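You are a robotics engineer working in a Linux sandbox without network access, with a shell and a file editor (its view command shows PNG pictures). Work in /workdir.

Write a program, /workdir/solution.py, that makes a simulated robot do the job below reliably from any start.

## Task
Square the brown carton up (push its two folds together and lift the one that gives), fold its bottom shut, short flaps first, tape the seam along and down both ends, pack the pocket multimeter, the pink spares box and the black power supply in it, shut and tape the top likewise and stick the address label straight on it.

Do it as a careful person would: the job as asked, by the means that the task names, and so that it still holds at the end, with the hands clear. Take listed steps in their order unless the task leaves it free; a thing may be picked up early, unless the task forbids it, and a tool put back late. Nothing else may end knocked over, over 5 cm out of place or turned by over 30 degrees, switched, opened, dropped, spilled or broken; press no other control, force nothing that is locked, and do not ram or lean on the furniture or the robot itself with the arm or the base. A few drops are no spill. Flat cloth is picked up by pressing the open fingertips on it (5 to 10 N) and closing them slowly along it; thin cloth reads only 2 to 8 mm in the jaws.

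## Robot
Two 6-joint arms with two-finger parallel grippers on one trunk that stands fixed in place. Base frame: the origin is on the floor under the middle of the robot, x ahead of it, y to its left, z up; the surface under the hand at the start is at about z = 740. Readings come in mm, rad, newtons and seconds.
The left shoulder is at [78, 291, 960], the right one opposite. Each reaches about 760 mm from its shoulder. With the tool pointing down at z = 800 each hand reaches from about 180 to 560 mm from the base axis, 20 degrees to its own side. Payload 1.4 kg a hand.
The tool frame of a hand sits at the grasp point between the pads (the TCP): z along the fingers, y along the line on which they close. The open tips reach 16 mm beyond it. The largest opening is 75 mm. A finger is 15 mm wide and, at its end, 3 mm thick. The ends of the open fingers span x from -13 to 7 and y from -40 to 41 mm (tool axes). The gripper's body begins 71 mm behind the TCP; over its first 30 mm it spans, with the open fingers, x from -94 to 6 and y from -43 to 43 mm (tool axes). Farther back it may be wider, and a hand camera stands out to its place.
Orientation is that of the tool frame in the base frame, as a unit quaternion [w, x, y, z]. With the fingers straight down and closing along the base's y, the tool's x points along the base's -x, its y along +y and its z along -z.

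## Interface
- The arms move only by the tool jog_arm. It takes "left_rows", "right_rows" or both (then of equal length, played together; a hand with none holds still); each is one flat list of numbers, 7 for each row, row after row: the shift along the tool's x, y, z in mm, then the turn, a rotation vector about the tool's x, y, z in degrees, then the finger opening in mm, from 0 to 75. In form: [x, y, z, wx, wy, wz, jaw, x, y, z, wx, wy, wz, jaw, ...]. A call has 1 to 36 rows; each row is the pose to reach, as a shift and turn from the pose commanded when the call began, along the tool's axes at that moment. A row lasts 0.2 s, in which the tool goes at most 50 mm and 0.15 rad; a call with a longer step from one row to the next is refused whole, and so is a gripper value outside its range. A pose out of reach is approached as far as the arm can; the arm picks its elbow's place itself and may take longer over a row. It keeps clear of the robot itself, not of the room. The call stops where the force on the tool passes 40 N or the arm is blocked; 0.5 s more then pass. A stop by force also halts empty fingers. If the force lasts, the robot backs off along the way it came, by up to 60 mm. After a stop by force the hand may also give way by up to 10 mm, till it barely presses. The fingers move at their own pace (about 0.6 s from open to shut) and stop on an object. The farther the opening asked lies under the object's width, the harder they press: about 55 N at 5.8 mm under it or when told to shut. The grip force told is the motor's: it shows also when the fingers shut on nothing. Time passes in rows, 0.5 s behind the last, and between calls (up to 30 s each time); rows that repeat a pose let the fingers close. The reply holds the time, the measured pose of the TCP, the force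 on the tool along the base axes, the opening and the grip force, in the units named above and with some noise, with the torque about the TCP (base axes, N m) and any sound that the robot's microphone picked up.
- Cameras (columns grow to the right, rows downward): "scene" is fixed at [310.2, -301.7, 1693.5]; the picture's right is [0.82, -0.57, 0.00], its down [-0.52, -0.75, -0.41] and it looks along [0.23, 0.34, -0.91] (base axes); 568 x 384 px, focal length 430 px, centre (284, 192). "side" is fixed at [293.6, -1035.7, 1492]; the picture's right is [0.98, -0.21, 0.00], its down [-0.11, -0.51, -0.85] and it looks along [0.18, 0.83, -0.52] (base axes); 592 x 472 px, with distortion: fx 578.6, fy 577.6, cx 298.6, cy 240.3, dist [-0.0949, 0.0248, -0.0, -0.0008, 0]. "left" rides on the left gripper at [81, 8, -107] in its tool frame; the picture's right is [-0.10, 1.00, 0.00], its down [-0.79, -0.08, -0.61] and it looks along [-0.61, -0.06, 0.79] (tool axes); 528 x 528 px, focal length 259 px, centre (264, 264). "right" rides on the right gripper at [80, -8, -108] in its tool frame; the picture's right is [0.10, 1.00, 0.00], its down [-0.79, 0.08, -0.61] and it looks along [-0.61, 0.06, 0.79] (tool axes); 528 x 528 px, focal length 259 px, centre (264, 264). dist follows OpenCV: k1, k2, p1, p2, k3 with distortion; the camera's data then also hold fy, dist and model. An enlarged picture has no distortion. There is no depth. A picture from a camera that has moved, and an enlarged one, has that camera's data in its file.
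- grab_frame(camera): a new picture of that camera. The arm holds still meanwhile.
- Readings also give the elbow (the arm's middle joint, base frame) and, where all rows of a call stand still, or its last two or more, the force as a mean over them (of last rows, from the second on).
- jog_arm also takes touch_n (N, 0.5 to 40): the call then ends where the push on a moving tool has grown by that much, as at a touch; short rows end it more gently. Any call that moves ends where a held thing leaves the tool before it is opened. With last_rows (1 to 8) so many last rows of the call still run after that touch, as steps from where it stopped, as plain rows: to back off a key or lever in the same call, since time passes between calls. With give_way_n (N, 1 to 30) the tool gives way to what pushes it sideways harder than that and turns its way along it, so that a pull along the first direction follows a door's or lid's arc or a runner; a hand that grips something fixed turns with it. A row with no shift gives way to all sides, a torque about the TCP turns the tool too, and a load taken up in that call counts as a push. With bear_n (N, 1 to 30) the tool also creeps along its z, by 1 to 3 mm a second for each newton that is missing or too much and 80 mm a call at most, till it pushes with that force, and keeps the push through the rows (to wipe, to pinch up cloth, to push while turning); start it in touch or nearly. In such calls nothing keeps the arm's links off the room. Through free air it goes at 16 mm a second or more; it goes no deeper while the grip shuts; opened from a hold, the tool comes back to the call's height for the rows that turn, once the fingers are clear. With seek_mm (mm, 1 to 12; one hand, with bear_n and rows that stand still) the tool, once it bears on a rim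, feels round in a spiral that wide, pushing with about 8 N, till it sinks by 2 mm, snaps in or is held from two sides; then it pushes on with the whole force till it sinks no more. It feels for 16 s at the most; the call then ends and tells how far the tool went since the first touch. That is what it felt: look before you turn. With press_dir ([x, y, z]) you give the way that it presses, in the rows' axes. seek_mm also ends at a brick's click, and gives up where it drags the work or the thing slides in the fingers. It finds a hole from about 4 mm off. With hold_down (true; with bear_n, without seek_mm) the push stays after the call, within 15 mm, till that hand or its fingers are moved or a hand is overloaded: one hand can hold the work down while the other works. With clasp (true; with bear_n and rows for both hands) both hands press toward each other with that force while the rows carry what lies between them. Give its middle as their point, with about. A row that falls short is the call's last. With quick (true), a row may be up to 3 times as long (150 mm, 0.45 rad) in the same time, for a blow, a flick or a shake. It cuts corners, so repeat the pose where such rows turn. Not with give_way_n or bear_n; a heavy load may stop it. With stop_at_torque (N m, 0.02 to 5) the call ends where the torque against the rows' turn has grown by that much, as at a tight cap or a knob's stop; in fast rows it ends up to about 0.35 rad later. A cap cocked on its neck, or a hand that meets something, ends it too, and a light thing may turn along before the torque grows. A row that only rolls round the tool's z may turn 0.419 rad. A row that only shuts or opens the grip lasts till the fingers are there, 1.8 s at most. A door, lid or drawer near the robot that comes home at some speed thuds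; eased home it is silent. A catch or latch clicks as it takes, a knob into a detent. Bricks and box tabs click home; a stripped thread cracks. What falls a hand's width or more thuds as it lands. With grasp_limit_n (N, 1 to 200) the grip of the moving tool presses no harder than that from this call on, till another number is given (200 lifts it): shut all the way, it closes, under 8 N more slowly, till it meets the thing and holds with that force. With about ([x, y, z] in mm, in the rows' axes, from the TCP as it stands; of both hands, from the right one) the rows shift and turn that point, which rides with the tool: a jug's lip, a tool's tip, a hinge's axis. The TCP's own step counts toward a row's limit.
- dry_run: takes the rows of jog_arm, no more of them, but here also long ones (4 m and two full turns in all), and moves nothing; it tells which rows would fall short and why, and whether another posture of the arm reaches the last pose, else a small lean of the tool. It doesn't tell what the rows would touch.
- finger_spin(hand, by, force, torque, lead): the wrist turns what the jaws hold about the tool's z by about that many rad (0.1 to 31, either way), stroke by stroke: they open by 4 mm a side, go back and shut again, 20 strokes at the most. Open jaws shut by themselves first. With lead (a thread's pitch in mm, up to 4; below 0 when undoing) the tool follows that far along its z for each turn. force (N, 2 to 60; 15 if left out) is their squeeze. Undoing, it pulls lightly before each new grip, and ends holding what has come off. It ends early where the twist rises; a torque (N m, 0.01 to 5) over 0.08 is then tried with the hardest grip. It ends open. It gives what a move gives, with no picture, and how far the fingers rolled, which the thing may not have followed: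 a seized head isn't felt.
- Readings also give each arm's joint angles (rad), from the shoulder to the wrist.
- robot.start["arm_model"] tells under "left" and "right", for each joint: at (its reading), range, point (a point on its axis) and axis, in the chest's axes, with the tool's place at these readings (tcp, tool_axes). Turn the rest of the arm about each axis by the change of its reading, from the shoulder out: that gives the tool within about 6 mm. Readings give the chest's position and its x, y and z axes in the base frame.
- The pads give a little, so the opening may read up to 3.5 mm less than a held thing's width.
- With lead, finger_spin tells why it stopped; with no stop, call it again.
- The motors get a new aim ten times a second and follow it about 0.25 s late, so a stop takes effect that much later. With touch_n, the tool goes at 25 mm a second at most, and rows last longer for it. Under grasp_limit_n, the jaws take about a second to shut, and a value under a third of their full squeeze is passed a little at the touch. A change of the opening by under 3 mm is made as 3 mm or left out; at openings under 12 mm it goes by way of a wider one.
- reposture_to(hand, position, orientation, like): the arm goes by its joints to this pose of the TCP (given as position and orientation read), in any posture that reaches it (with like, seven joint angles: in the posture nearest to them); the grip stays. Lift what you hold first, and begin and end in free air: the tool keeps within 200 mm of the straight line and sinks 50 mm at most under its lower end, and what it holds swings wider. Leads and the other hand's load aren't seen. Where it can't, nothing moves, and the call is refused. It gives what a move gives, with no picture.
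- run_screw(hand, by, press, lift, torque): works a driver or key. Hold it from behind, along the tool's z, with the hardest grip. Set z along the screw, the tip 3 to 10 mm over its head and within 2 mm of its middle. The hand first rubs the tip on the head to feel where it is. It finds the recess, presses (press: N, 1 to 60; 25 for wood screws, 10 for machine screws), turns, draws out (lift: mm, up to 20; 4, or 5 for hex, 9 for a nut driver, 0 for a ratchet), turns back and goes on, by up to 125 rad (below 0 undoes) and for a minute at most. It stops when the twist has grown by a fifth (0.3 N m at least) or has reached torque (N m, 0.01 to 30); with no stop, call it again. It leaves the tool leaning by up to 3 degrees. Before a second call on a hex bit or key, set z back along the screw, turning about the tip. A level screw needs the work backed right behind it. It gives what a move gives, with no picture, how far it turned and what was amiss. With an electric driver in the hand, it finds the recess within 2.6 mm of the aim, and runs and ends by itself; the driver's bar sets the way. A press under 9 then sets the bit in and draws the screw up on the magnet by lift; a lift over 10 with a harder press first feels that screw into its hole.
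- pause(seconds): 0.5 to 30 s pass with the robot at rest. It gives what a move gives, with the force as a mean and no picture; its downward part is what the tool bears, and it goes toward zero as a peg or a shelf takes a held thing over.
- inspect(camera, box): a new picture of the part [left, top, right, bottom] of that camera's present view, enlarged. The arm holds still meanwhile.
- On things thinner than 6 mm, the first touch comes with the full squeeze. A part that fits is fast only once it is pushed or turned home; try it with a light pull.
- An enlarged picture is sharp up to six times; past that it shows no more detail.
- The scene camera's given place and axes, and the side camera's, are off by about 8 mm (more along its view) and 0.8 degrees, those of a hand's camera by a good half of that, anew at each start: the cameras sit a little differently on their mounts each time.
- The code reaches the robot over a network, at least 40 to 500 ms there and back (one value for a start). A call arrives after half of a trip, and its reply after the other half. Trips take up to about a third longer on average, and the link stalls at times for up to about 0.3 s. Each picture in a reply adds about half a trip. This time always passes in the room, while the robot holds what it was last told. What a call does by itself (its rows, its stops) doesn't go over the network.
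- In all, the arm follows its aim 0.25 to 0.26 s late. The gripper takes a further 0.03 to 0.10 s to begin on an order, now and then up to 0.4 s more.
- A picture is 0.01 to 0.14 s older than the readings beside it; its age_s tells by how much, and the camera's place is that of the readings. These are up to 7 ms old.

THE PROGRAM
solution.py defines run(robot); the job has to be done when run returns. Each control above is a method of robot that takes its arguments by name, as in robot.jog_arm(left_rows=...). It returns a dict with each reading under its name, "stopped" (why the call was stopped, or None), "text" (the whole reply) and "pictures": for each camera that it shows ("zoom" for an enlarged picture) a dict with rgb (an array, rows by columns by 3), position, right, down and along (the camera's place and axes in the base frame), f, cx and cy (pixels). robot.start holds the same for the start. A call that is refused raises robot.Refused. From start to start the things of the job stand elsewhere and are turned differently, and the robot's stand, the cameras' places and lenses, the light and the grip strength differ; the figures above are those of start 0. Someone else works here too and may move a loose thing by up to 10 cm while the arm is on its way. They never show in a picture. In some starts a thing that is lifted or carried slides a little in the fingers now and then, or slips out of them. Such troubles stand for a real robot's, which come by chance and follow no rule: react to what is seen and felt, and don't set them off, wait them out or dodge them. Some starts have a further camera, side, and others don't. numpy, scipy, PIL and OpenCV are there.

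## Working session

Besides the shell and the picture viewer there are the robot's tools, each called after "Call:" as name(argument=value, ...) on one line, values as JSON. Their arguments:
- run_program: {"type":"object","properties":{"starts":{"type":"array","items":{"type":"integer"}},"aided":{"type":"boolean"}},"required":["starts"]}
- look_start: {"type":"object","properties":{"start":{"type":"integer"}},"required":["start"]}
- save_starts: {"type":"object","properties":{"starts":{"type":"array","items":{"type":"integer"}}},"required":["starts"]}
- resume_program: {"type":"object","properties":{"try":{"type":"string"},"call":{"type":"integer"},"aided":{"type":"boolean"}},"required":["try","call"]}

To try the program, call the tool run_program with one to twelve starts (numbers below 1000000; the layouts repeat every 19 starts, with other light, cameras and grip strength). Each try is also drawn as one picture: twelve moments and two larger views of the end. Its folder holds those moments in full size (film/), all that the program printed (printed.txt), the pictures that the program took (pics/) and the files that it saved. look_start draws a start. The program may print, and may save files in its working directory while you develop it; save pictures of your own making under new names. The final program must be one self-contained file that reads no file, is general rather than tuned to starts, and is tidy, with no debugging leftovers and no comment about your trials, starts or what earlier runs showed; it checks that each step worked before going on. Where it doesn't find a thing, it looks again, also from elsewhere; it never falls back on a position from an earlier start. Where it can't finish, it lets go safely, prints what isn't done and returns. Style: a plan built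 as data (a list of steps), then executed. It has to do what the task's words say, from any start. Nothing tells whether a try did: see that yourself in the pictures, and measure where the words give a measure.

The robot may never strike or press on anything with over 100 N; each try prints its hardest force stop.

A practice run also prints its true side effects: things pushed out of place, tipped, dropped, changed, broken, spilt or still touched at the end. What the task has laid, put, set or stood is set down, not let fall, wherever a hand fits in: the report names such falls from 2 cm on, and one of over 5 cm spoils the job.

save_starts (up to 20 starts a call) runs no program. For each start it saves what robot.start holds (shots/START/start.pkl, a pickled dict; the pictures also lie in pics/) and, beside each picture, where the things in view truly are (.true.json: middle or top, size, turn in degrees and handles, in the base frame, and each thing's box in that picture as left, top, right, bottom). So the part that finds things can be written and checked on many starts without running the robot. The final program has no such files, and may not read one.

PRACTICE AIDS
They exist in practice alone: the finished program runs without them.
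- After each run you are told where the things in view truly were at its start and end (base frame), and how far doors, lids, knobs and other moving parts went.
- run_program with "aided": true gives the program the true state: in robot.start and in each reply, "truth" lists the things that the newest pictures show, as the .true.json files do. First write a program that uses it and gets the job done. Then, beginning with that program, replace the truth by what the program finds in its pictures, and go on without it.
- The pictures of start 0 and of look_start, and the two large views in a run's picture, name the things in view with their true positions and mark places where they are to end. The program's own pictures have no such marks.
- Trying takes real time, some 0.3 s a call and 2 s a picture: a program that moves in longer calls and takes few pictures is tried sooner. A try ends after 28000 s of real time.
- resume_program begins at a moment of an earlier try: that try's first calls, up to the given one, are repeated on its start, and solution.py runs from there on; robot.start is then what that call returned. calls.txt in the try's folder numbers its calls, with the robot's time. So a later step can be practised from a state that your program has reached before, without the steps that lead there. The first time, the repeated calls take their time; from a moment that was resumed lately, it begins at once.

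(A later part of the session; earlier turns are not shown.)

```bash
cd /workdir && cat src/base.py src/rig.py
```

```text
import functools
import itertools
import math
import numpy as np
import cv2
from scipy.optimize import least_squares
from scipy.sparse import coo_matrix
from scipy.sparse.csgraph import connected_components
from scipy.spatial.distance import cdist
from scipy.spatial.transform import Rotation

TABLE = 740.0
UP = np.array([0.0, 0.0, 1.0])
SIDES = ("left", "right")


def vec(*a):
    return np.array(a, float)


def norm(v):
    return math.sqrt(np.dot(v, v))


def unit(v):
    return np.asarray(v, float) / norm(v)


def cross(a, b):
    return vec(a[1] * b[2] - a[2] * b[1], a[2] * b[0] - a[0] * b[2], a[0] * b[1] - a[1] * b[0])


def cos(deg):
    return math.cos(math.radians(deg))


def sin(deg):
    return math.sin(math.radians(deg))


def rot(axis, deg):
    return Rotation.from_rotvec(unit(axis) * math.radians(deg)).as_matrix()


def rotvec(R):
    return Rotation.from_matrix(R).as_rotvec()


def from_rotvec(w):
    return Rotation.from_rotvec(w).as_matrix()


def from_quat(q):
    return Rotation.from_quat([q[1], q[2], q[3], q[0]]).as_matrix()


def to_quat(R):
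    x, y, z, w = Rotation.from_matrix(R).as_quat()
    return [float(w), float(x), float(y), float(z)]


def frame(z, x=None, y=None):
    """Tool axes with the fingers along z and its x (or y) as near as can be to the given one."""
    z = unit(z)
    if x is None:
        x = cross(y, z)
    x = unit(np.asarray(x, float) - z * np.dot(x, z))
    return np.column_stack([x, cross(z, x), z])


def heading(deg):
    a = math.radians(deg)
    return vec(math.cos(a), math.sin(a), 0)


def bearing(v):
    return math.degrees(math.atan2(v[1], v[0]))


def wrap(deg, period=360.0):
    return (deg + period / 2) % period - period / 2


UPPER, FORE, FORE_BEND, WRIST, HAND, CRANK = 264.0, 252.2, 0.2402, 73.7, 166.6, 43.5
LIMITS = np.array([[-2.58, 3.01], [-1.535, 2.059], [0.035, 3.054], [-1.535, 1.535], [0.035, 3.106], [-2.059, 2.059]])


def joints_for(side, p, R, zero=0.0):
    """Joint angles (elbow up) for a tool pose, and their least distance from a limit (below 0: out of reach)."""
    s = 1.0 if side == "left" else -1.0
    w = p - R[:, 2] * HAND - R[:, 0] * CRANK - vec(60, 300 * s, 960)
    phi = math.atan2(w[1], w[0])
    r, n = vec(math.cos(phi), math.sin(phi), 0), vec(-math.sin(phi), math.cos(phi), 0)
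    z = R[:, 2]
    pitch = math.atan2(z @ r, z[2]) % (2 * math.pi)
    link = r * math.sin(pitch) + UP * math.cos(pitch)
    yaw = math.asin(max(-1.0, min(1.0, z @ n)))
    a, b = w @ r - 20 - WRIST * math.sin(pitch), w[2] - WRIST * math.cos(pitch)
    d = math.hypot(a, b)
    c = (d * d - UPPER ** 2 - FORE ** 2) / (2 * UPPER * FORE)
    bend = math.acos(max(-1.0, min(1.0, c)))
    j2 = math.atan2(a, b) - math.atan2(FORE * math.sin(bend), UPPER + FORE * math.cos(bend))
    j3 = bend + FORE_BEND
    x0 = cross(n, link)
    roll = math.atan2(cross(x0, R[:, 0]) @ z, x0 @ R[:, 0])
    q = vec(-s * phi, j2, j3, pitch - j2 - j3, math.pi / 2 + s * yaw, -s * roll)
    room = min(np.min(q - zero - LIMITS[:, 0]), np.min(LIMITS[:, 1] - q + zero), (UPPER + FORE - d) / 60.0)
    return q, room
class Trouble(Exception):
    """A step did not work out."""


class Pose:
    def __init__(self, p, R=np.eye(3)):
        self.p, self.R = np.array(p, float), np.array(R, float)

    def __matmul__(self, other):
        if isinstance(other, Pose):
            return Pose(self.p + self.R @ other.p, self.R @ other.R)
        return np.asarray(other, float) @ self.R.T + self.p

    def __add__(self, shift):
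        return Pose(self.p + shift, self.R)

    def __sub__(self, shift):
        return Pose(self.p - shift, self.R)

    def inv(self):
        return Pose(-self.R.T @ self.p, self.R.T)

    def toward(self, other, t):
        return Pose(self.p + (other.p - self.p) * t, self.R @ from_rotvec(rotvec(self.R.T @ other.R) * t))

    def turned(self, axis, deg, about=None):
        about = self.p if about is None else about
        Q = rot(axis, deg)
        return Pose(about + Q @ (self.p - about), Q @ self.R)

    def gap(self, other):
        """Distance (mm) and angle (degrees) to another pose."""
        return norm(other.p - self.p), math.degrees(norm(rotvec(self.R.T @ other.R)))


TIP = Pose((3, 0, 16))
SPRINGS = vec(330, 280, 250, 11.5, 14, 10)
PLAY = np.radians(vec(0.035, 0.035, 0.035, 0.4, 0.4, 0.4))
SWEEP = vec(500, 500, 400, 260, 200, 120)


def pose_for(side, q):
    """The pose of the TCP at these joint angles."""
    s = 1.0 if side == "left" else -1.0
    r, n = heading(math.degrees(-s * q[0])), heading(math.degrees(-s * q[0]) + 90)
    fore, pitch, yaw = q[1] + q[2] - FORE_BEND, q[1] + q[2] + q[3], s * (q[4] - math.pi / 2)
    link = r * math.sin(pitch) + UP * math.cos(pitch)
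    w = (vec(60, 300 * s, 960) + r * (20 + UPPER * math.sin(q[1]) + FORE * math.sin(fore))
         + UP * (UPPER * math.cos(q[1]) + FORE * math.cos(fore)) + link * WRIST)
    z = link * math.cos(yaw) + n * math.sin(yaw)
    x0 = cross(n, link)
    x = x0 * math.cos(q[5]) - s * cross(z, x0) * math.sin(q[5])
    return Pose(w + z * HAND + x * CRANK, np.column_stack([x, cross(z, x), z]))


def joints(side, pose, tool=TIP):
    tcp = pose @ tool.inv()
    return joints_for(side, tcp.p, tcp.R)[0]


def own_weight(side, q):
    """The torques (N m) that the arm's own weight puts on its joints."""
    s = 1.0 if side == "left" else -1.0
    upper, fore, pitch = UPPER * math.sin(q[1]), FORE * math.sin(q[1] + q[2] - FORE_BEND), q[1] + q[2] + q[3]
    yaw = s * (q[4] - math.pi / 2)
    hand = (WRIST + 50 * math.cos(yaw)) * math.sin(pitch)
    return vec(0, 2.95 * upper + 1.72 * fore + hand, 1.72 * fore + hand, hand, 50 * s * math.sin(yaw) * math.cos(pitch), 0) / 102


def jacobian(side, q, tool=TIP):
    """Shift (m) and turn (rad) of the working point for a radian of each joint."""
    at, columns = pose_for(side, q) @ tool, []
    for k in range(6):
        near = pose_for(side, q + np.eye(6)[k] * 1e-4) @ tool
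        D = near.R @ at.R.T
        columns.append(vec(*(near.p - at.p) / 1000, D[2, 1], D[0, 2], D[1, 0]) / 1e-4)
    return np.column_stack(columns)


class Hand:
    """One arm: its working point (tool), where that is to be (goal) and what it is to exert there (push)."""

    def __init__(self, side, rig):
        self.side, self.rig = side, rig
        self.tool, self.load, self.carried = TIP, None, None
        self.zero, self.push, self.bias = np.zeros(6), np.zeros(3), np.zeros(6)
        self.aim, self.goal = self.read, self.pose
        self.jaw = float(np.clip(self.width, 0, 75))

    @property
    def read(self):
        """The TCP as the motors tell it."""
        return Pose(self.rig.now[self.side + "_position"], from_quat(self.rig.now[self.side + "_orientation"]))

    @property
    def pose(self):
        """The working point as it truly is, with the joints' zero errors and their give behind the motors."""
        q = joints(self.side, self.read @ self.tool, self.tool) + self.zero
        return pose_for(self.side, q + PLAY * (own_weight(self.side, q) - self.strain(q, self.push))) @ self.tool

    @property
    def width(self):
        return self.rig.now[self.side + "_grip_width"]

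    @property
    def force(self):
        return np.array(self.rig.now[self.side + "_force"])

    @property
    def miss(self):
        return self.pose.p - self.goal.p

    def use(self, tool, load=None):
        """Work with another point of the hand; load is the weight (N) it carries and its place from that point."""
        self.goal = self.goal @ self.tool.inv() @ tool
        self.tool, self.load, self.bias = tool, load, np.zeros(6)

    def reach(self, pose):
        tcp = pose @ self.tool.inv()
        return joints_for(self.side, tcp.p, tcp.R, self.zero)[1]

    def balls(self, pose=None, jaw=None):
        return arm_balls(self.side, (pose or self.goal) @ self.tool.inv(), self.jaw if jaw is None else jaw, self.carried)

    def room(self, pose, jaw=None, but=(), alone=False):
        """How far the arm would be from the things around it and, unless alone, from the other arm."""
        balls = self.balls(pose, jaw)
        room = clearance(balls, [b for name, boxes in self.rig.world.items() if name not in but for b in boxes])
        other = self.rig.right if self is self.rig.left else self.rig.left
        return room if alone else min(room, apart(balls, other.balls()) - 10)

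    def ease(self, pose, jaw=None, axes=np.eye(3), near=None, **things):
        """Turn a pose about its working point no more than it takes to be in reach and clear of things."""
        boxes = [b for group in {**self.rig.world, **things}.values() for b in group]
        turned = lambda w: Pose(pose.p, pose.R @ from_rotvec(w @ axes))

        def lacks(w):
            balls = self.balls(turned(w), jaw)
            need = np.minimum(0.16 * np.linalg.norm(balls[:, :3] - pose.p, axis=1) - 4, 15) + balls[:, 3]
            room = np.min([b.distance(balls[:, :3]) for b in boxes], axis=0)
            return np.concatenate([w * 8, [100 * max(0.0, 0.17 - self.reach(turned(w)))], np.maximum(need - room, 0)])

        first = np.zeros(len(axes)) if near is None else axes @ rotvec(pose.R.T @ near.R)
        return turned(least_squares(lacks, first, x_scale=0.1, max_nfev=25, ftol=1e-3).x)

    def strain(self, q, push):
        """The joint torques that it takes to exert push and to bear the load."""
        if not self.load and not push.any():
            return np.zeros(6)
        weight, place = self.load or (0.0, np.zeros(3))
        torque = cross((pose_for(self.side, q) @ self.tool).R @ place / 1000, UP * weight)
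        return jacobian(self.side, q, self.tool).T @ vec(*push + UP * weight, *torque)

    def command(self, goal, push):
        """The TCP pose to ask for, so that the springy joints leave the working point at goal."""
        q = joints(self.side, goal, self.tool)
        give = self.strain(q, push) * (1 / SPRINGS + PLAY) - PLAY * own_weight(self.side, q)
        return pose_for(self.side, q - self.zero + self.bias + give)

    def trim(self, *held, gain=0.9):
        """Correct for what the hand missed its goal by, except along the directions in which something holds it."""
        for n in held:
            self.goal = self.goal + n * (n @ self.miss)
        q = joints(self.side, self.goal, self.tool)
        J = jacobian(self.side, q, self.tool)
        slip = vec(*-self.miss / 1000, *rotvec(self.goal.R @ self.pose.R.T))
        free = np.eye(6) - sum(np.outer(vec(*n, 0, 0, 0), vec(*n, 0, 0, 0)) for n in held)
        give = free @ (J / SPRINGS) @ J.T @ free
        self.bias = self.bias + gain * J.T @ np.linalg.solve(give + np.eye(6) * 1e-5, free @ slip) / SPRINGS


class Rig:
    """The robot, moved by poses in the base frame."""

    def __init__(self, robot):
        self.robot, self.now = robot, robot.start
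        self.left, self.right = Hand("left", self), Hand("right", self)
        self.hands = {"left": self.left, "right": self.right}
        self.world = {"table": [TABLE_TOP], "stand": [STAND]}

    def go(self, *keys, speed=200.0, turn=40.0, rest=2, **options):
        """Move through keys ({side: pose, side_push: force, side_jaw: opening}); returns why it stopped, or None."""
        hands = [h for s, h in self.hands.items() if any(k.startswith(s) for key in keys for k in key)]
        rows = {h.side: [] for h in hands}
        last = {h.side: h.aim for h in hands}
        for key in keys:
            ends = {h.side: (key.get(h.side, h.goal), key.get(h.side + "_push", h.push)) for h in hands}
            gaps = [h.goal.gap(ends[h.side][0]) for h in hands]
            parts = max([1] + [math.ceil(max(d / 120, a / 25)) for d, a in gaps])
            for k in range(1, parts + 1):
                aims = {h.side: h.command(h.goal.toward(ends[h.side][0], k / parts),
                                          h.push + (ends[h.side][1] - h.push) * k / parts) for h in hands}
                step, swing = min(48.0, key.get("speed", speed) * 0.2), min(8.2, key.get("turn", turn) * 0.2)
                n = max([key.get("rows", 1)] + [math.ceil(max(d / step, a / swing) - 1e-6)
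                                                for d, a in (last[s].gap(aims[s]) for s in aims)])
                for h in hands:
                    jaw = key.get(h.side + "_jaw", h.jaw)
                    rows[h.side] += [(last[h.side].toward(aims[h.side], (i + 1) / n), jaw) for i in range(n)]
                last = aims
            for h in hands:
                h.goal, h.push = ends[h.side]
                h.jaw = key.get(h.side + "_jaw", h.jaw)
        return self.play({s: r + r[-1:] * rest for s, r in rows.items()}, **options)

    def play(self, rows, **options):
        for first in range(0, max(len(r) for r in rows.values()), 36):
            args = {}
            for s, r in rows.items():
                back, flat = self.hands[s].aim.inv(), []
                for pose, jaw in r[first:first + 36]:
                    step = back @ pose
                    flat += [*step.p, *np.degrees(rotvec(step.R)), np.clip(jaw, 0, 75)]
                args[s + "_rows"] = [round(float(x), 4) for x in flat]
            self.now = self.robot.jog_arm(**args, **options)
            why = self.now["stopped"] or ("out of reach" if "out of reach" in self.now["text"] else None)
            for s, r in rows.items():
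                hand = self.hands[s]
                hand.aim = hand.read if why else r[first:first + 36][-1][0]
                if why:
                    hand.push, hand.bias = np.zeros(3), np.zeros(6)
                    hand.goal = hand.pose
            if why:
                return why
        return None

    def way(self, side, goal, jaw):
        """Poses that lead the hand to goal through free air: trees grown in the joints from both ends, then straightened."""
        hand, dice = self.hands[side], np.random.default_rng(0)
        jaw = max(jaw, hand.jaw)
        ends = [joints(side, p, hand.tool) for p in (hand.goal, goal)]
        rooms = [hand.room(p, jaw) - 2 for p in (hand.goal, goal)]
        pose = lambda q: pose_for(side, q) @ hand.tool
        length = lambda a, b: np.linalg.norm((a - b) * SWEEP, axis=-1)
        steps = lambda a, b: np.linspace(a, b, 2 + int(length(a, b) / 18))[1:]

        def free(q):
            return hand.room(pose(q), jaw) >= min([22.0] + [r + 0.08 * length(q, e) for r, e in zip(rooms, ends)])

        def grow(tree, to):
            route = min(tree, key=lambda route: length(route[-1], to))
            for q in itertools.takewhile(free, steps(route[-1], to)):
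                route = route + [q]
                tree.append(route)
            return route

        trees = [[[q]] for q in ends]
        routes = [grow(trees[0], ends[1]), [ends[1]]]
        for k in itertools.count():
            if length(routes[0][-1], routes[1][-1]) < 1e-6:
                break
            if k > 1500:
                raise Trouble(f"no free way for the {side} hand")
            q = ends[0] + (ends[1] - ends[0]) * dice.uniform() + dice.normal(0, 0.25 + min(k, 300) / 600, 6)
            routes[k % 2] = grow(trees[k % 2], np.clip(q, LIMITS[:, 0] + 0.25, LIMITS[:, 1] - 0.15))
            routes[1 - k % 2] = grow(trees[1 - k % 2], routes[k % 2][-1])
        route = routes[0] + routes[1][-2::-1]
        for _ in range(40 if k else 0):
            i, j = sorted(dice.integers(0, len(route), 2))
            if j > i + 2 and all(free(q) for q in steps(route[i], route[j])):
                route[i + 1:j + 1] = list(steps(route[i], route[j]))
        return [pose(q) for q in route[2:-1:2]] + [goal]

    def travel(self, side, goal, jaw=None, speed=230.0, **options):
        """Move one hand through free air."""
        hand = self.hands[side]
        jaw = hand.jaw if jaw is None else jaw
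        hand.bias = np.zeros(6)
        keys = [{side: p, side + "_push": np.zeros(3), side + "_jaw": jaw} for p in self.way(side, goal, jaw)]
        why = self.go(*keys, speed=speed, **options)
        if why:
            raise Trouble(f"the {side} hand was stopped on its way: {why}")

    def sync(self, side, goal):
        """Go to a pose in free air by the joints, which also makes the commanded pose known exactly."""
        hand = self.hands[side]
        hand.goal, hand.push, hand.bias = goal, np.zeros(3), np.zeros(6)
        hand.aim = hand.command(goal, hand.push)
        self.now = self.robot.reposture_to(hand=side, position=hand.aim.p.tolist(), orientation=to_quat(hand.aim.R))

    def grip(self, side, opening, **options):
        return self.go({side + "_jaw": opening}, rest=1, **options)

    def pause(self, seconds=0.5):
        self.now = self.robot.pause(seconds=seconds)
```

```bash
cd /workdir && cat src/world.py src/cam.py src/find.py src/exp.py
```

```text
class Box:
    def __init__(self, pose, size):
        self.pose, self.half = pose, np.array(size, float) / 2

    def distance(self, points):
        q = np.abs((points - self.pose.p) @ self.pose.R) - self.half
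        return np.linalg.norm(np.maximum(q, 0), axis=-1) + np.minimum(q.max(-1), 0)


def block(pose, x, y, z):
    """A box given by its spans along the axes of a pose."""
    spans = np.array([x, y, z], float)
    return Box(pose @ Pose(spans.mean(1)), np.abs(spans[:, 1] - spans[:, 0]))


def level(p, yaw):
    return Pose(p, rot(UP, yaw))


def string_of_balls(a, b, radius, step=None, n=None):
    n = n or max(1, math.ceil(norm(np.subtract(b, a)) / (step or radius)))
    return np.column_stack([np.linspace(a, b, n + 1), np.full(n + 1, radius)])


@functools.lru_cache(None)
def hand_balls(side, jaw):
    """The hand as balls (x, y, z, radius) in the TCP's axes."""
    eye = (86, 8 if side == "left" else -8, -114)
    parts = [string_of_balls((-43, 0, -120), (-43, 0, -165), 34), string_of_balls((-10, 0, -135), eye, 8, 16), [(*eye, 19)]]
    for s in (-1, 1):
        for f in np.linspace(0, 1, 8):
            for y in (jaw / 2 + 1.5, jaw / 2 + 1.5 + 20 * f):
                parts.append(string_of_balls((6, s * y, 15 - 86 * f), (-7 - 86 * f, s * y, 15 - 86 * f), 1.5, 16))
        for y in (15, 42):
            parts.append(string_of_balls((-8, s * y, -86), (-80, s * y, -86), 15))
    return np.vstack(parts)


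def arm_balls(side, tcp, jaw, carried=None):
    """Hand, wrist and arm as balls in the base frame."""
    balls = hand_balls(side, round(jaw / 5) * 5)
    if carried is not None:
        balls = np.vstack([balls, carried])
    q = joints_for(side, tcp.p, tcp.R)[0]
    r = heading(math.degrees(q[0]) * (-1 if side == "left" else 1))
    along = lambda pitch: r * math.sin(pitch) + UP * math.cos(pitch)
    elbow = vec(60, 300 if side == "left" else -300, 960) + r * 20 + along(q[1]) * UPPER
    knuckle = tcp @ vec(-CRANK, 0, -HAND)
    wrist = knuckle - along(q[1] + q[2] + q[3]) * WRIST
    return np.vstack([np.column_stack([tcp @ balls[:, :3], balls[:, 3]]),
                      string_of_balls(knuckle, wrist, 46, n=2), string_of_balls(wrist, elbow, 44, n=6)])


def clearance(balls, boxes):
    return min((np.min(b.distance(balls[:, :3]) - balls[:, 3]) for b in boxes), default=500.0)


def apart(balls, others):
    return np.min(cdist(balls[:, :3], others[:, :3]) - balls[:, 3:] - others[:, 3])


TABLE_TOP = block(Pose((0, 0, 0)), (-500, 1500), (-1500, 1500), (0, TABLE))
STAND = block(Pose((0, 0, 0)), (-300, 150), (-450, 450), (0, 885))

LONG, WIDE, HIGH, FLAP, CARD = 220.0, 150.0, 96.0, 76.0, 3.5


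class Carton:
    """The opened carton. Its pose lies in the middle of its lower end, x to the right, z to its upper end;
    rim is the height of the upper creases, and folded tells how far the upper flaps are bent in."""
    PLACES = {"left": (-1, 0), "right": (1, 0), "near": (0, -1), "far": (0, 1)}

    def __init__(self, pose, rim, **folded):
        self.pose, self.rim = pose, rim
        self.folded = {**dict.fromkeys(self.PLACES, 0.0), **folded}
        self.u, self.t = pose.R[:, 0], cross(UP, pose.R[:, 0])

    def bent(self, **folded):
        return Carton(self.pose, self.rim, **{**self.folded, **folded})

    def moved(self, pose):
        return Carton(pose, self.rim, **self.folded)

    def at(self, x=0.0, y=0.0, z=0.0):
        return self.pose @ vec(x, y, self.rim + z)

    def flap(self, name, angle=None):
        """A flap's pose: in the middle of its crease, y outward from its face, z toward its free edge."""
        x, y = self.PLACES[name]
        out, up = self.pose.R @ vec(x, y, 0), self.pose.R[:, 2]
        upright = Pose(self.at(x * LONG / 2, y * WIDE / 2, -CARD * abs(x)), frame(up, y=out))
        return upright.turned(cross(out, up), self.folded[name] if angle is None else angle)

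    def boxes(self):
        parts = []
        for name, (x, _) in self.PLACES.items():
            half = (WIDE if x else LONG) / 2
            parts += [block(self.flap(name), (-half + 3, half - 3), (0, CARD), (0, FLAP)),
                      block(self.flap(name, 0), (-half, half), (0, CARD), (CARD * abs(x) - self.rim, 0))]
        return parts


def lying(place, rim):
    """The carton on its side with the upper end toward the robot; place is on the table under the middle of its walls."""
    return Carton(place @ Pose((0, rim - HIGH / 2, WIDE / 2 + CARD), rot((1, 0, 0), 90)), rim)


ON_FLAPS, ON_BOTTOM = HIGH + FLAP, HIGH + CARD
ROLLER = Pose((105, -61, 0))
HANDLE = vec(-88, -25, -4)
GUN_BALLS = np.vstack([[(28 * cos(a), 28 * sin(a), 0, 27) for a in range(0, 360, 45)],
                       string_of_balls((-175, -25, 0), (-60, -25, 0), 16), string_of_balls((105, -61, -20), (105, -61, 16), 12),
                       string_of_balls((88, -38, -22), (88, -38, 20), 7), string_of_balls((-55, -40, -27), (95, -60, -27), 5, 15)])


def gun_boxes(gun):
    """The tape gun's axes: from the middle of the roll, x to its nose, z along the roll's axis, away from its plate."""
    return [block(gun, (-55, 55), (-55, 55), (-30, 26)), block(gun, (-186, -55), (-37, -13), (-30, 16)),
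            block(gun, (50, 118), (-74, -25), (-30, 26))]


ITEMS = {"pocket multimeter": (105.0, 55.0, 29.0), "pink spares box": (90.0, 50.0, 28.0), "black power supply": (80.0, 45.0, 30.0)}


def item_box(name, place):
    """An item's axes: from the middle of its underside, x along its length."""
    return Box(place @ Pose((0, 0, ITEMS[name][2] / 2)), ITEMS[name])


def item_balls(name):
    length, width, height = ITEMS[name]
    r = height / 2
    return np.vstack([string_of_balls((r - length / 2, y, r), (length / 2 - r, y, r), r) for y in (r - width / 2, width / 2 - r)])
class View:
    """A picture of a hand's camera: pose.R has the picture's right, down and along as columns."""

    def __init__(self, pic, side, read, balls):
        self.rgb, self.side, self.read, self.balls = pic["rgb"], side, read, balls
        self.f, self.centre = pic["f"], vec(pic["cx"], pic["cy"]) - 0.5
        axes = np.column_stack([pic["right"], pic["down"], pic["along"]])
        self.pose = Pose(pic["position"], Rotation.from_matrix(axes).as_matrix())
        self.mount = read.inv() @ self.pose
        self.soft = cv2.GaussianBlur(self.rgb.astype(np.float32), (0, 0), 0.8)
        self.free = np.ones(self.rgb.shape[:2], np.uint8)
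        for (x, y, z), r in zip(self.pose.inv() @ balls[:, :3], balls[:, 3]):
            if z > r + 25:
                radius = self.f * (r + 8) * norm((x, y, z)) / z ** 2
                cv2.circle(self.free, tuple(int(c) for c in self.centre + self.f * vec(x, y) / z), int(min(radius, 400)), 0, -1)
        self.free[:3], self.free[-3:], self.free[:, :3], self.free[:, -3:] = 0, 0, 0, 0

    def place(self, zero, slip):
        """The camera's true pose, given the joints' zero errors and how it has slipped on its mount."""
        q = joints_for(self.side, self.read.p, self.read.R)[0] + zero
        return pose_for(self.side, q + PLAY * own_weight(self.side, q)) @ self.mount @ slip

    def project(self, points):
        q = (np.asarray(points, float) - self.pose.p) @ self.pose.R
        return q[..., :2] / np.maximum(q[..., 2:], 1.0) * self.f + self.centre

    def rays(self, uv):
        """Unit rays through these pixels, in the camera's axes."""
        xy = (np.asarray(uv, float) - self.centre) / self.f
        rays = np.concatenate([xy, np.ones_like(xy[..., :1])], -1)
        return rays / np.linalg.norm(rays, axis=-1, keepdims=True)

    def pick(self, uv, image):
        """An image's nearest pixels."""
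        h, w = image.shape[:2]
        return image[np.clip(uv[..., 1] + 0.5, 0, h - 1).astype(int), np.clip(uv[..., 0] + 0.5, 0, w - 1).astype(int)]

    def sample(self, uv, image):
        """An image's values between pixels; uv is a table of places."""
        uv = np.asarray(uv, np.float32)
        return cv2.remap(image, uv[..., 0], uv[..., 1], cv2.INTER_LINEAR, borderMode=cv2.BORDER_REPLICATE)


def feature_tracks(views):
    """Points that at least three views show: for each sighting the view, the point and the ray."""
    sift, rays, marks, links = cv2.SIFT_create(1500, contrastThreshold=0.025, enable_precise_upscale=True), [], [], []
    for view in views:
        spots, described = sift.detectAndCompute(cv2.cvtColor(view.rgb, cv2.COLOR_RGB2GRAY), view.free)
        rays.append(view.rays(np.reshape([s.pt for s in spots], (-1, 2))))
        marks.append(np.sqrt(described / described.sum(1, keepdims=True)) if spots else np.zeros((0, 128)))
    first = np.cumsum([0] + [len(r) for r in rays])
    for i, j in itertools.combinations([k for k, r in enumerate(rays) if len(r) > 20], 2):
        alike = marks[i] @ marks[j].T
        b, (second, best) = alike.argmax(1), np.partition(alike, -2, axis=1)[:, -2:].T
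        a = np.nonzero((alike.argmax(0)[b] == np.arange(len(b))) & (1 - best < 0.62 * (1 - second)))[0]
        normal = np.cross(rays[i][a] @ views[i].pose.R.T, rays[j][b[a]] @ views[j].pose.R.T)
        base = views[j].pose.p - views[i].pose.p
        a = a[np.abs(normal @ base) < 0.15 * norm(base) + 20 * np.linalg.norm(normal, axis=1)]
        if len(a) >= 14:
            p, q = rays[i][a], rays[j][b[a]]
            good = cv2.findEssentialMat(p[:, :2] / p[:, 2:], q[:, :2] / q[:, 2:], np.eye(3), cv2.RANSAC, 0.999, 0.004)[1]
            if good is not None and good.sum() >= 13:
                a = a[good.ravel() > 0]
                links.append(np.column_stack([first[i] + a, first[j] + b[a]]))
    if not links:
        raise Trouble("the pictures have nothing in common")
    links = np.vstack(links)
    point = connected_components(coo_matrix((np.ones(len(links)), links.T), (first[-1],) * 2), directed=False)[1]
    seer = np.repeat(np.arange(len(views)), np.diff(first))
    sightings, seers = np.bincount(point), np.bincount(np.unique(point * len(views) + seer) // len(views))
    keep = ((sightings >= 3) & (sightings == seers))[point]
    return seer[keep], np.unique(point[keep], return_inverse=True)[1], np.vstack(rays)[keep]


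def triangulate(poses, seer, point, rays, weight):
    """Where the rays of each point meet; by how much (rad) and at what distance each ray passes it."""
    eyes = np.array([p.p for p in poses])[seer]
    along = np.einsum("nij,nj->ni", np.array([p.R for p in poses])[seer], rays)
    across = (np.eye(3) - along[:, :, None] * along[:, None, :]) * weight[:, None, None]
    total = lambda table: np.column_stack([np.bincount(point, column) for column in table.T])
    places = np.linalg.solve(total(across.reshape(-1, 9)).reshape(-1, 3, 3) + 1e-12 * np.eye(3),
                             total(np.einsum("nij,nj->ni", across, eyes))[..., None])[..., 0]
    distance = np.linalg.norm(places[point] - eyes, axis=1)
    return places, (places[point] - eyes) / distance[:, None] - along, distance


def calibrate(views):
    """The joints' zero errors and the cameras' slip that make the views agree, by side, and the points that they show."""
    tracks = feature_tracks(views)
    spread = np.tile([0.04] * 6 + [5, 5, 9] + [0.008] * 3, 2)

    def errors(x):
        return {s: (y[:6], Pose(y[6:9], from_rotvec(y[9:]))) for s, y in zip(SIDES, (x * spread).reshape(2, -1))}

    def meet(x, weight):
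        found = errors(x)
        return triangulate([v.place(*found[v.side]) for v in views], *tracks, weight)

    x, trust, distance = np.zeros(24), np.ones(len(tracks[0])), 400.0
    for scale in vec(20, 12, 8, 5, 3, 2, 1.5, 1.5, 1.5) / 260:
        for _ in range(3):
            places, miss, distance = meet(x, trust * (400 / np.clip(distance, 100, 3000)) ** 2)
            trust = 1 / (1 + np.sum(miss ** 2, 1) / scale ** 2) ** 2 + 1e-6
        weight = trust * (400 / np.clip(distance, 100, 3000)) ** 2
        rest = lambda x: (meet(x, weight)[1] * np.sqrt(trust)[:, None] / scale).ravel()
        r = rest(x)
        J = np.column_stack([(rest(x + step * 1e-3) - r) / 1e-3 for step in np.eye(24)])
        x = x - np.linalg.solve(J.T @ J + np.eye(24), J.T @ r + x)
    good = np.linalg.norm(miss, axis=1) < 0.006
    if min(np.sum(good & np.array([v.side == s for v in views])[tracks[0]]) for s in SIDES) < 150:
        raise Trouble("the pictures do not agree")
    return errors(x), places[np.bincount(tracks[1], good) >= 3]
def plan_grid(xs, ys, z, step):
    x, y = np.meshgrid(np.arange(*xs, step), np.arange(*ys, step), indexing="ij")
    return np.dstack([x, y, np.full(x.shape, z)]).astype(float)


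def colours(view, points):
    """The colours at a table of points, as multiples of the table top's colour; NaN where they are hidden."""
    if not hasattr(view, "wood"):
        uv = view.project(plan_grid((330, 600), (-600, 250), TABLE, 12))
        seen = view.pick(uv, view.soft)[view.pick(uv, view.free) > 0]
        view.wood = np.median(seen if len(seen) > 20 else view.soft[view.free > 0], axis=0)
    uv = view.project(points)
    return np.where(view.pick(uv, view.free)[..., None] > 0, view.sample(uv, view.soft) / view.wood, np.nan)


def plan_picture(views, grid):
    """What most of the views show at the points of a level grid."""
    stack = np.sort([colours(v, grid) for v in views], axis=0)
    middle = np.maximum(np.sum(~np.isnan(stack), axis=0) - 1, 0) // 2
    return np.take_along_axis(stack, middle[None], axis=0)[0]
# truth-fed stand-in for the eyes (dev only)
def note(*a):
    rig=JOB[0].rig; line(rig,' '.join(str(np.round(x,1)) if not isinstance(x,str) else x for x in a)+' '+' '.join(x[7:] for x in rig.now['text'].splitlines() if x.startswith('heard')))
JOB=[None]
class Job:
    def __init__(self,rig,state=None):
        self.rig,self.left,self.right=rig,rig.left,rig.right; JOB[0]=self; self.seen={}
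        true_world(rig); self.__dict__.update(state or {})
        if 'box' in self.__dict__: self.know(self.box)
    def mark(self,name): mark(self.rig,name,**{k:v for k,v in self.__dict__.items() if k not in('rig','left','right')})
    def know(self,box):
        self.box=box; self.seen=dict.fromkeys(SIDES,box); self.rig.world['carton']=box.boxes()
    def see_carton(self,*sides):
        if FAKE: return
        a,b=(vec(*TR[f'brown carton {s} wall']['centre']) for s in SIDES); c=(a+b)/2; place=level((c[0],c[1],TABLE),TR['brown carton']['yaw'])
        if place.R[:,0]@self.box.u<0: place=place.turned(UP,180)
        box=self.box.moved(place if self.box.pose.R[2,2]>0.7 else lying(place,self.box.rim).pose); L('   seen off by',box.pose.gap(self.box.pose)); self.know(box)
    def see_gun(self):
        x=TR['blue tape gun']; self.gun=level(x['centre'],x['yaw'])@Pose((33,10,1)); self.rig.world['gun']=gun_boxes(self.gun)
    edge=230
    def know_item(self,name,place): self.__dict__.setdefault('items',{})[name]=place; self.rig.world[name]=[item_box(name,place)]
    def see_item(self,name):
        if FAKE and name in self.__dict__.get('items',{}): return
        x=TR[name]; self.know_item(name,level((*x['centre'][:2],TABLE),x['yaw']+90))
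    def roller_offset(self): return self.box.t*15
FAKE=os.getcwd()=='/tmp/fake'
def true_roller(box):
    g=TR['blue tape gun']; c=vec(*g['centre']); d=vec(*g['handles'][0])-c
    tau=math.degrees(math.atan2(d@box.u,d[2]))+9.4; n=-UP*cos(tau)-box.u*sin(tau); y=box.u*cos(tau)-UP*sin(tau)
    k=138/95; p=c+138*n-51*y-box.t*(d@box.t)*k
    return vec(*(box.pose.inv()@p-UP*box.rim),tau,g['yaw']-bearing(box.u),g['tilt'])
```

```bash
cd /workdir && cat src/steps.py
```

```text
def pointing(p, toward, lean):
    """Fingers that lean from straight down toward a level direction, with the camera behind them."""
    return Pose(p, frame(toward * sin(lean) - UP * cos(lean), x=-toward * cos(lean) - UP * sin(lean)))


def shoulder(side):
    return vec(60, 300 if side == "left" else -300, 960)


def outward(side, p):
    return unit((p - shoulder(side)) * vec(1, 1, 0))


def upright_as_can_be(hand, p, rise=100):
    poses = [pointing(p, outward(hand.side, p), lean) for lean in range(0, 70, 5)]
    return next((g for g in poses if min(hand.reach(g), hand.reach(g + UP * rise)) > 0.35), poses[-1])


def slack(key):
    """The same key without any push."""
    return {k: v * 0 if k.endswith("_push") else v for k, v in key.items()}


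def park(job, *sides):
    for side in sides:
        place = vec(300, 380 if side == "left" else -480, 1010)
        job.rig.travel(side, upright_as_can_be(job.rig.hands[side], place, 0))


def stand_up(job, place):
    """Pinch the upper long flap of the lying carton and swing the carton onto its lower end."""
    rig, hand, box = job.rig, job.left, job.box
    pinch = Pose((-20, CARD / 2, 56), frame((sin(45), 0, -cos(45)), x=(-cos(45), 0, -sin(45))))
    hand.use(Pose((0, 0, 0)))
    flat = box.flap("far") @ pinch
    entries = [(tilt, flat.turned(-box.u, tilt)) for tilt in (15, 20, 25, 30, 35)]
    tilt, entry = next((e for e in entries if hand.room(e[1] @ Pose((0, 0, -70)), 45) > 15 and hand.reach(e[1]) > 0.3), entries[-1])
    rig.travel("left", entry @ Pose((0, 0, -70)), 45)
    rig.go({"left": entry}, speed=80)
    rig.go({"left": flat.turned(-box.u, tilt, box.pose @ vec(0, -WIDE / 2, 0)), "left_jaw": 0}, speed=50, rest=5, grasp_limit_n=20)
    note("pinch", hand.width)
    start, end = box.flap("far"), Carton(place, box.rim).flap("far")
    middle = start.toward(end, 0.53)
    middle.p[2] = TABLE + math.hypot(box.rim, WIDE) + 14
    del rig.world["carton"]
    rig.go({"left": middle @ pinch}, {"left": end.turned(end.R[:, 0], 15) @ pinch + UP * 45}, {"left": end @ pinch + UP * 15}, speed=80, turn=25)
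    rig.go({"left": end @ pinch - UP * 2}, speed=30)
    note("down", hand.width)
    rig.go({"left": end @ pinch}, {"left_jaw": 30, "rows": 3}, {"left": end @ pinch @ Pose((0, 0, -80))}, speed=80)
    hand.use(TIP)
    job.know(Carton(place, box.rim))


def flap_keys(job, flaps, angles, force, lean, shift, radius):
    """Keys by which each hand's closed fingertips follow a flap from outside through these angles."""
    keys = []
    for angle, gap in [(0, 40), (0, 12)] + [(a, 3) for a in angles]:
        key = {}
        for side, name in flaps.items():
            box = job.seen[side]
            inward, face = box.u * (1 if side == "left" else -1), box.flap(name, angle)
            want = pointing(face @ vec(0, CARD + gap, radius) - inward * shift, inward, min(lean, 168 - angle))
            key[side] = job.rig.hands[side].ease(want, 0, near=keys[-1][side] if keys else None,
                                                 carton=box.bent(**dict.fromkeys(flaps.values(), angle)).boxes())
            key[side + "_push"] = -face.R[:, 1] * force * min(1, angle / 35)
        keys.append(key)
    return keys


def fold_short_flaps(job, deepest):
    """Both at once, and far past flat, so that they spring back to about flat."""
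    rig = job.rig
    job.see_carton(*SIDES)
    keys = flap_keys(job, {"left": "left", "right": "right"}, (10, 25, 45, 65, 85, 105, 120, 135, deepest), 3.8, 33, 0, 56)
    for side in SIDES:
        rig.travel(side, keys[0][side], 0)
    rig.go(*keys[1:], speed=70)
    note("deep")
    rig.pause(12)
    rig.go(*[slack(k) for k in keys[-2:4:-1]], speed=100)
    job.know(job.box.bent(left=90, right=90))


def fold_long_flaps(job):
    rig = job.rig
    job.see_carton(*SIDES)
    keys = flap_keys(job, {"left": "far", "right": "near"}, (10, 25, 45, 65, 80, 92), 7.0, 48, 20, 58)
    for side in SIDES:
        rig.travel(side, keys[0][side], 0)
    rig.go(*keys[1:], speed=60)
    note("flat")
    rig.pause(10)
    rig.go(*[slack(k) for k in keys[-2:3:-1]], {s: keys[4][s] + UP * 25 for s in SIDES}, speed=80)
    job.know(job.box.bent(near=52, far=52))


def hold_flaps(job):
    """Press both long flaps flat with the left hand's open fingers, near the left end."""
    rig, box = job.rig, job.seen["left"]

    def key(angle, gap, force):
        _, y, z = box.pose.inv() @ (box.flap("far", angle) @ vec(0, CARD + gap, 56))
        return {"left": pointing(box.pose @ vec(-70, 0, z), box.u, 45), "left_jaw": 2 * y - 3, "left_push": -UP * force}

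    first = key(44, 8, 0)
    rig.travel("left", first["left"] + UP * 25, first["left_jaw"])
    rig.go(first, key(52, 2, 0), key(64, 2, 6), key(80, 2, 12), key(90, 2, 15), speed=40)
    job.know(job.box.bent(near=90, far=90))


def handle_grip(camera_ahead=True):
    """The TCP in the gun's axes."""
    return Pose(HANDLE, frame((sin(10), 0, -cos(10)), x=(1 if camera_ahead else -1, 0, 0)))


def take_gun(job):
    rig, hand = job.rig, job.right
    job.see_gun()
    hand.use(Pose((0, 0, 0)))
    grip = job.gun @ handle_grip()
    rig.travel("right", grip @ Pose((0, 0, -70)), 60)
    rig.go({"right": grip}, speed=80)
    rig.grip("right", 0, grasp_limit_n=200)
    note("gun", hand.width)
    del rig.world["gun"]
    hand.carried = np.column_stack([handle_grip().inv() @ GUN_BALLS[:, :3], GUN_BALLS[:, 3]])
    hand.use(handle_grip().inv() @ ROLLER, (4.0, vec(-105, 50, -5)))
    rig.go({"right": hand.goal + UP * 60}, speed=80)


def put_gun_down(job):
    rig, hand = job.rig, job.right
    rest = job.gun @ ROLLER
    rig.travel("right", rest + UP * 60)
    rig.go({"right": rest + UP * 12}, {"right": rest, "speed": 30}, speed=80)
    hand.use(Pose((0, 0, 0)))
    hand.carried = None
    rig.go({"right": hand.goal}, {"right_jaw": 50, "rows": 4}, {"right": hand.goal @ Pose((0, 0, -70))}, speed=80)
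    hand.use(TIP)
    rig.world["gun"] = gun_boxes(job.gun)


def roller_at(box, x, y, z, tilt):
    """The roller's pose over the seam; at tilt 0 the gun's nose points down, at more toward the carton's left."""
    nose = -UP * cos(tilt) - box.u * sin(tilt)
    return Pose(box.at(x, y, z), frame(-box.t, x=nose))


def tape(job):
    """One strip: up the right end, along the seam and down the left end."""
    rig, gun, box = job.rig, job.right, job.seen["right"]
    u, wall, top = box.u, LONG / 2 + CARD + 12, CARD + 12
    off = job.roller_offset()

    def key(x, z, tilt, push=(0, 0)):
        return {"right": roller_at(box, x, 0, z, tilt) - off, "right_push": u * push[0] + UP * push[1]}

    def run(*keys, speed=40):
        rig.go(*keys, speed=speed, rest=1)
        x, y, z = box.pose.inv() @ (gun.pose.p + off) - UP * box.rim
        note("tape", vec(x, y, z))
        return x, z

    rig.travel("right", key(wall + 30, -52, 12)["right"])
    run(key(wall + 8, -52, 12))
    run(key(wall - 4, -52, 12), key(wall - 4, -52, 12, (-5, 0)))
    on_wall, _ = run(key(wall - 4, -14, 12, (-5, 0)))
    for z in range(-6, 40, 5):
        if run(key(wall - 4, z, 12, (-5, 0)))[0] < on_wall - 14:
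            break
    run(key(100, top, 8, (-3, -8)))
    run(key(55, top, -5, (-2.5, -9)))
    run(key(15, top, -10, (-2.5, -9)))
    hold_aside(job)
    run(key(-45, top, -28, (-2, -9)))
    _, on_top = run(key(-90, top, -50, (-1.5, -7)))
    job.mark('edge')
    for x in range(-98, -190, -7):
        x_now, z = run(key(x, top, -54, (-1.5, -7)))
        if z < on_top - 10:
            break
    run(key(-wall + 2, -8, -54), key(-wall + 2, -8, -54, (6, 0)))
    run(key(-wall + 2, -20, -54, (6, 0)))
    run(key(-wall + 2, -35, -54, (6, 0)))
    run(key(-wall + 2, -52, -54, (6, 0)))
    run(key(-wall - 15, -54, -50), key(-wall - 30, -56, -30))
    run(key(-wall - 80, -56, -20))
    rig.go({"right": gun.goal + UP * 110}, speed=120)
    rig.go({"left": job.left.goal + UP * 10, "left_push": UP * 0}, {"left": job.left.goal @ Pose((0, 0, -60))}, speed=80)


def hold_aside(job):
    """Take the left hand off the seam and let it steady the carton from the far side."""
    rig, box = job.rig, job.seen["left"]
    fingers = unit(box.u * 0.58 - box.t - UP)
    hold = Pose(box.at(-75, 55, CARD), rot(fingers, -45) @ frame(fingers, x=-box.u))
    rig.go({"left": job.left.goal + UP * 8, "left_push": UP * 0}, {"left": job.left.goal + UP * 35 - box.u * 15}, speed=60)
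    rig.travel("left", hold + UP * 35, 0)
    rig.go({"left": hold - UP * 3}, {"left_push": -UP * 11}, speed=50)


CLASP = vec(0, -30, 82)


def clasp_keys(job, stages):
    """Keys for the closed fingertips of both hands at the carton's end walls; a stage is (carton by side, gap, force)."""
    keys = []
    for boxes, gap, force in stages:
        key = {}
        for side, s in zip(SIDES, (1, -1)):
            box = boxes[side]
            want = pointing(box.pose @ CLASP - box.u * s * (LONG / 2 + CARD + max(gap, 2)), box.u * s, 66)
            want = job.rig.hands[side].ease(want, 0, near=keys[-1][side] if keys else None, carton=box.boxes())
            key[side], key[side + "_push"] = want - box.u * s * min(gap - 2, 0), box.u * s * force
        keys.append(key)
    return keys


def lay_down(job, place):
    """Clasp the carton by its ends and roll it over its far edge onto its side, so that it comes to lie at place."""
    rig, box = job.rig, job.box
    job.see_carton(*SIDES)
    end, pivot = lying(place, ON_BOTTOM), vec(0, WIDE / 2 + CARD, 0)
    over = end.pose @ Pose((0, 0, ON_BOTTOM + FLAP), rot((1, 0, 0), 180))
    first, last = box.pose @ CLASP, over @ CLASP

    def rolled(angle, rise):
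        R = rot(UP, bearing(box.u) + wrap(bearing(end.u) - bearing(box.u)) * angle / 90) @ rot((-1, 0, 0), angle)
        arm = R @ (CLASP - pivot)
        ahead = unit(cross(UP, R[:, 0])) * 35 * np.interp(angle, (0, 35, 68, 90), (0, -1, 1, 0))
        point = (first + (last - first) * angle / 90 + ahead) * vec(1, 1, 0) + UP * (TABLE + arm[2] + rise)
        return dict.fromkeys(SIDES, box.moved(Pose(point - R @ CLASP, R)))

    keys = clasp_keys(job, [(job.seen, 22, 0), (job.seen, -4, 0), (job.seen, -4, 7)]
                      + [(rolled(a, 0), -4, 7) for a in (18, 35, 52, 68, 80, 90)]
                      + [(rolled(90, -3), -4, 7), (rolled(90, -3), 0, 0), (rolled(90, 0), 22, 0)])
    for side in SIDES:
        rig.travel(side, keys[0][side], 0)
    rig.go(*keys[1:3], speed=40)
    note("clasp")
    del rig.world["carton"]
    for part in (keys[3:5], keys[5:9], keys[9:]):
        rig.go(*part, speed=60, turn=20)
        note("roll")
    job.know(end)


SLOTS = {"pocket multimeter": dict(x=-10, row=1, lean=-8, along=0),
         "pink spares box": dict(x=54, row=-1, lean=32, along=0),
         "black power supply": dict(x=-32, row=-1, lean=-16, along=20)}


def item_grip(name, lean, along=0, tilt=0, turn=0):
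    """The TCP in an item's axes, with the fingertips just clear of the table."""
    height = 7 + 16 * cos(lean) + 8 * sin(abs(lean)) + (ITEMS[name][1] / 2 + 10) * sin(abs(tilt))
    return level((0, 0, 0), turn) @ Pose((along, 0, height), rot((1, 0, 0), tilt) @ frame((sin(lean), 0, -cos(lean)), x=(-1, 0, 0)))


def grip_room(hand, name, tcp):
    """How comfortably (1: just enough) the hand gets to this grip on an item and up from it."""
    poses = [p @ hand.tool for p in (tcp, tcp + UP * 70)]
    room = min(hand.reach(p) for p in poses) / 0.15
    return room if room < 1 else min([room] + [hand.room(p, ITEMS[name][1] + 20, but=(name, "table"), alone=True) / 8 for p in poses])


def packing_grip(job, name, place):
    grips = [item_grip(name, SLOTS[name]["lean"], SLOTS[name]["along"], turn=turn) for turn in (0, 180)]
    return max(((grip_room(job.right, name, place @ g), g) for g in grips), key=lambda g: g[0])


def take_item(job, hand, name, grip):
    rig, tcp, width = job.rig, job.items[name] @ grip, ITEMS[name][1]
    hand.use(Pose((0, 0, 0)))
    rig.travel(hand.side, tcp + UP * 70, width + 20)
    rig.go({hand.side: tcp + UP * 25}, {hand.side: tcp, "speed": 50}, speed=100)
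    rig.grip(hand.side, 0, grasp_limit_n=22)
    note("took", name, hand.width)
    del rig.world[name]
    balls = item_balls(name)
    hand.carried = np.column_stack([grip.inv() @ balls[:, :3], balls[:, 3]])
    rig.go({hand.side: tcp + UP * 70}, speed=100)


def bring_near(job, name):
    """Move an item to where the right hand can take it the way it has to go into the carton."""
    rig, place = job.rig, job.items[name]
    ways = [(hand, item_grip(name, lean, 0, tilt, turn)) for tilt in (0, 8, -8, 16, -16, 24, -24) for lean in (0, 15, -15, 30, -30, 45, -45)
            for turn in (0, 180) for hand in (job.left, job.right)]
    others = [b for key, boxes in rig.world.items() if key not in (name, "table") for b in boxes]
    spots = [level((x, y, TABLE), yaw) for x in range(int(job.edge) + 60, 520, 25) for y in range(-400, 200, 25) for yaw in range(0, 180, 20)]
    spots.sort(key=lambda spot: norm(spot.p - place.p) + abs(wrap(bearing(spot.R[:, 0]) - bearing(place.R[:, 0]), 180)) / 2)
    balls = item_balls(name)
    spots = (s for s in spots if clearance(np.column_stack([s @ balls[:, :3], balls[:, 3]]), others) > 20 and packing_grip(job, name, s)[0] > 1.8)
    spots = list(itertools.islice(spots, 60))
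    for hand, grip in ways:
        if grip_room(hand, name, place @ grip) > 1:
            spot = next((t for s in spots for t in (s, s.turned(UP, 180)) if grip_room(hand, name, t @ grip) > 1.5), None)
            if spot:
                break
    else:
        raise Trouble(f"the {name} is out of reach")
    park(job, "right" if hand is job.left else "left")
    take_item(job, hand, name, grip)
    tcp = spot @ grip
    rig.travel(hand.side, tcp + UP * 70)
    rig.go({hand.side: tcp + UP * 15}, {hand.side: tcp, "speed": 40}, speed=100)
    hand.carried = None
    rig.go({hand.side + "_jaw": ITEMS[name][1] + 20, "rows": 4}, {hand.side: tcp + UP * 70}, speed=100)
    hand.use(TIP)
    job.know_item(name, spot)


def pack(job, name):
    rig, hand, slot = job.rig, job.right, SLOTS[name]
    job.see_item(name)
    if packing_grip(job, name, job.items[name])[0] < 1:
        bring_near(job, name)
        job.see_item(name)
    park(job, "left")
    job.see_carton("right")
    take_item(job, hand, name, packing_grip(job, name, job.items[name])[1])
    box, grip, width = job.seen["right"], item_grip(name, slot["lean"]), ITEMS[name][1]
    first = 16 if slot["lean"] > 0 else -16
    row = slot["row"] * (WIDE / 2 - width / 2 - 10)

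    def key(shift, y, z, tilt):
        return {"right": box.pose @ Pose((slot["x"] + shift, y, 2 * CARD + z), rot((1, 0, 0), tilt)) @ grip}

    way = [key(first, 0, 190, 10), key(first, 0, 70, 4), key(-first / 4, 0, 62, 4), key(0, 0, 42, 0), key(0, row, 40, 14 * slot["row"])]
    rig.travel("right", way[0]["right"])
    for k in way[1:]:
        rig.go(k, speed=70)
        note("in")
    rig.go(key(0, row, 6, 14 * slot["row"]), speed=40)
    note("down")
    hand.carried = None
    rig.go({"right_jaw": width + 8, "rows": 4}, *way[::-1], speed=90)
    note("out")
    hand.use(TIP)
```

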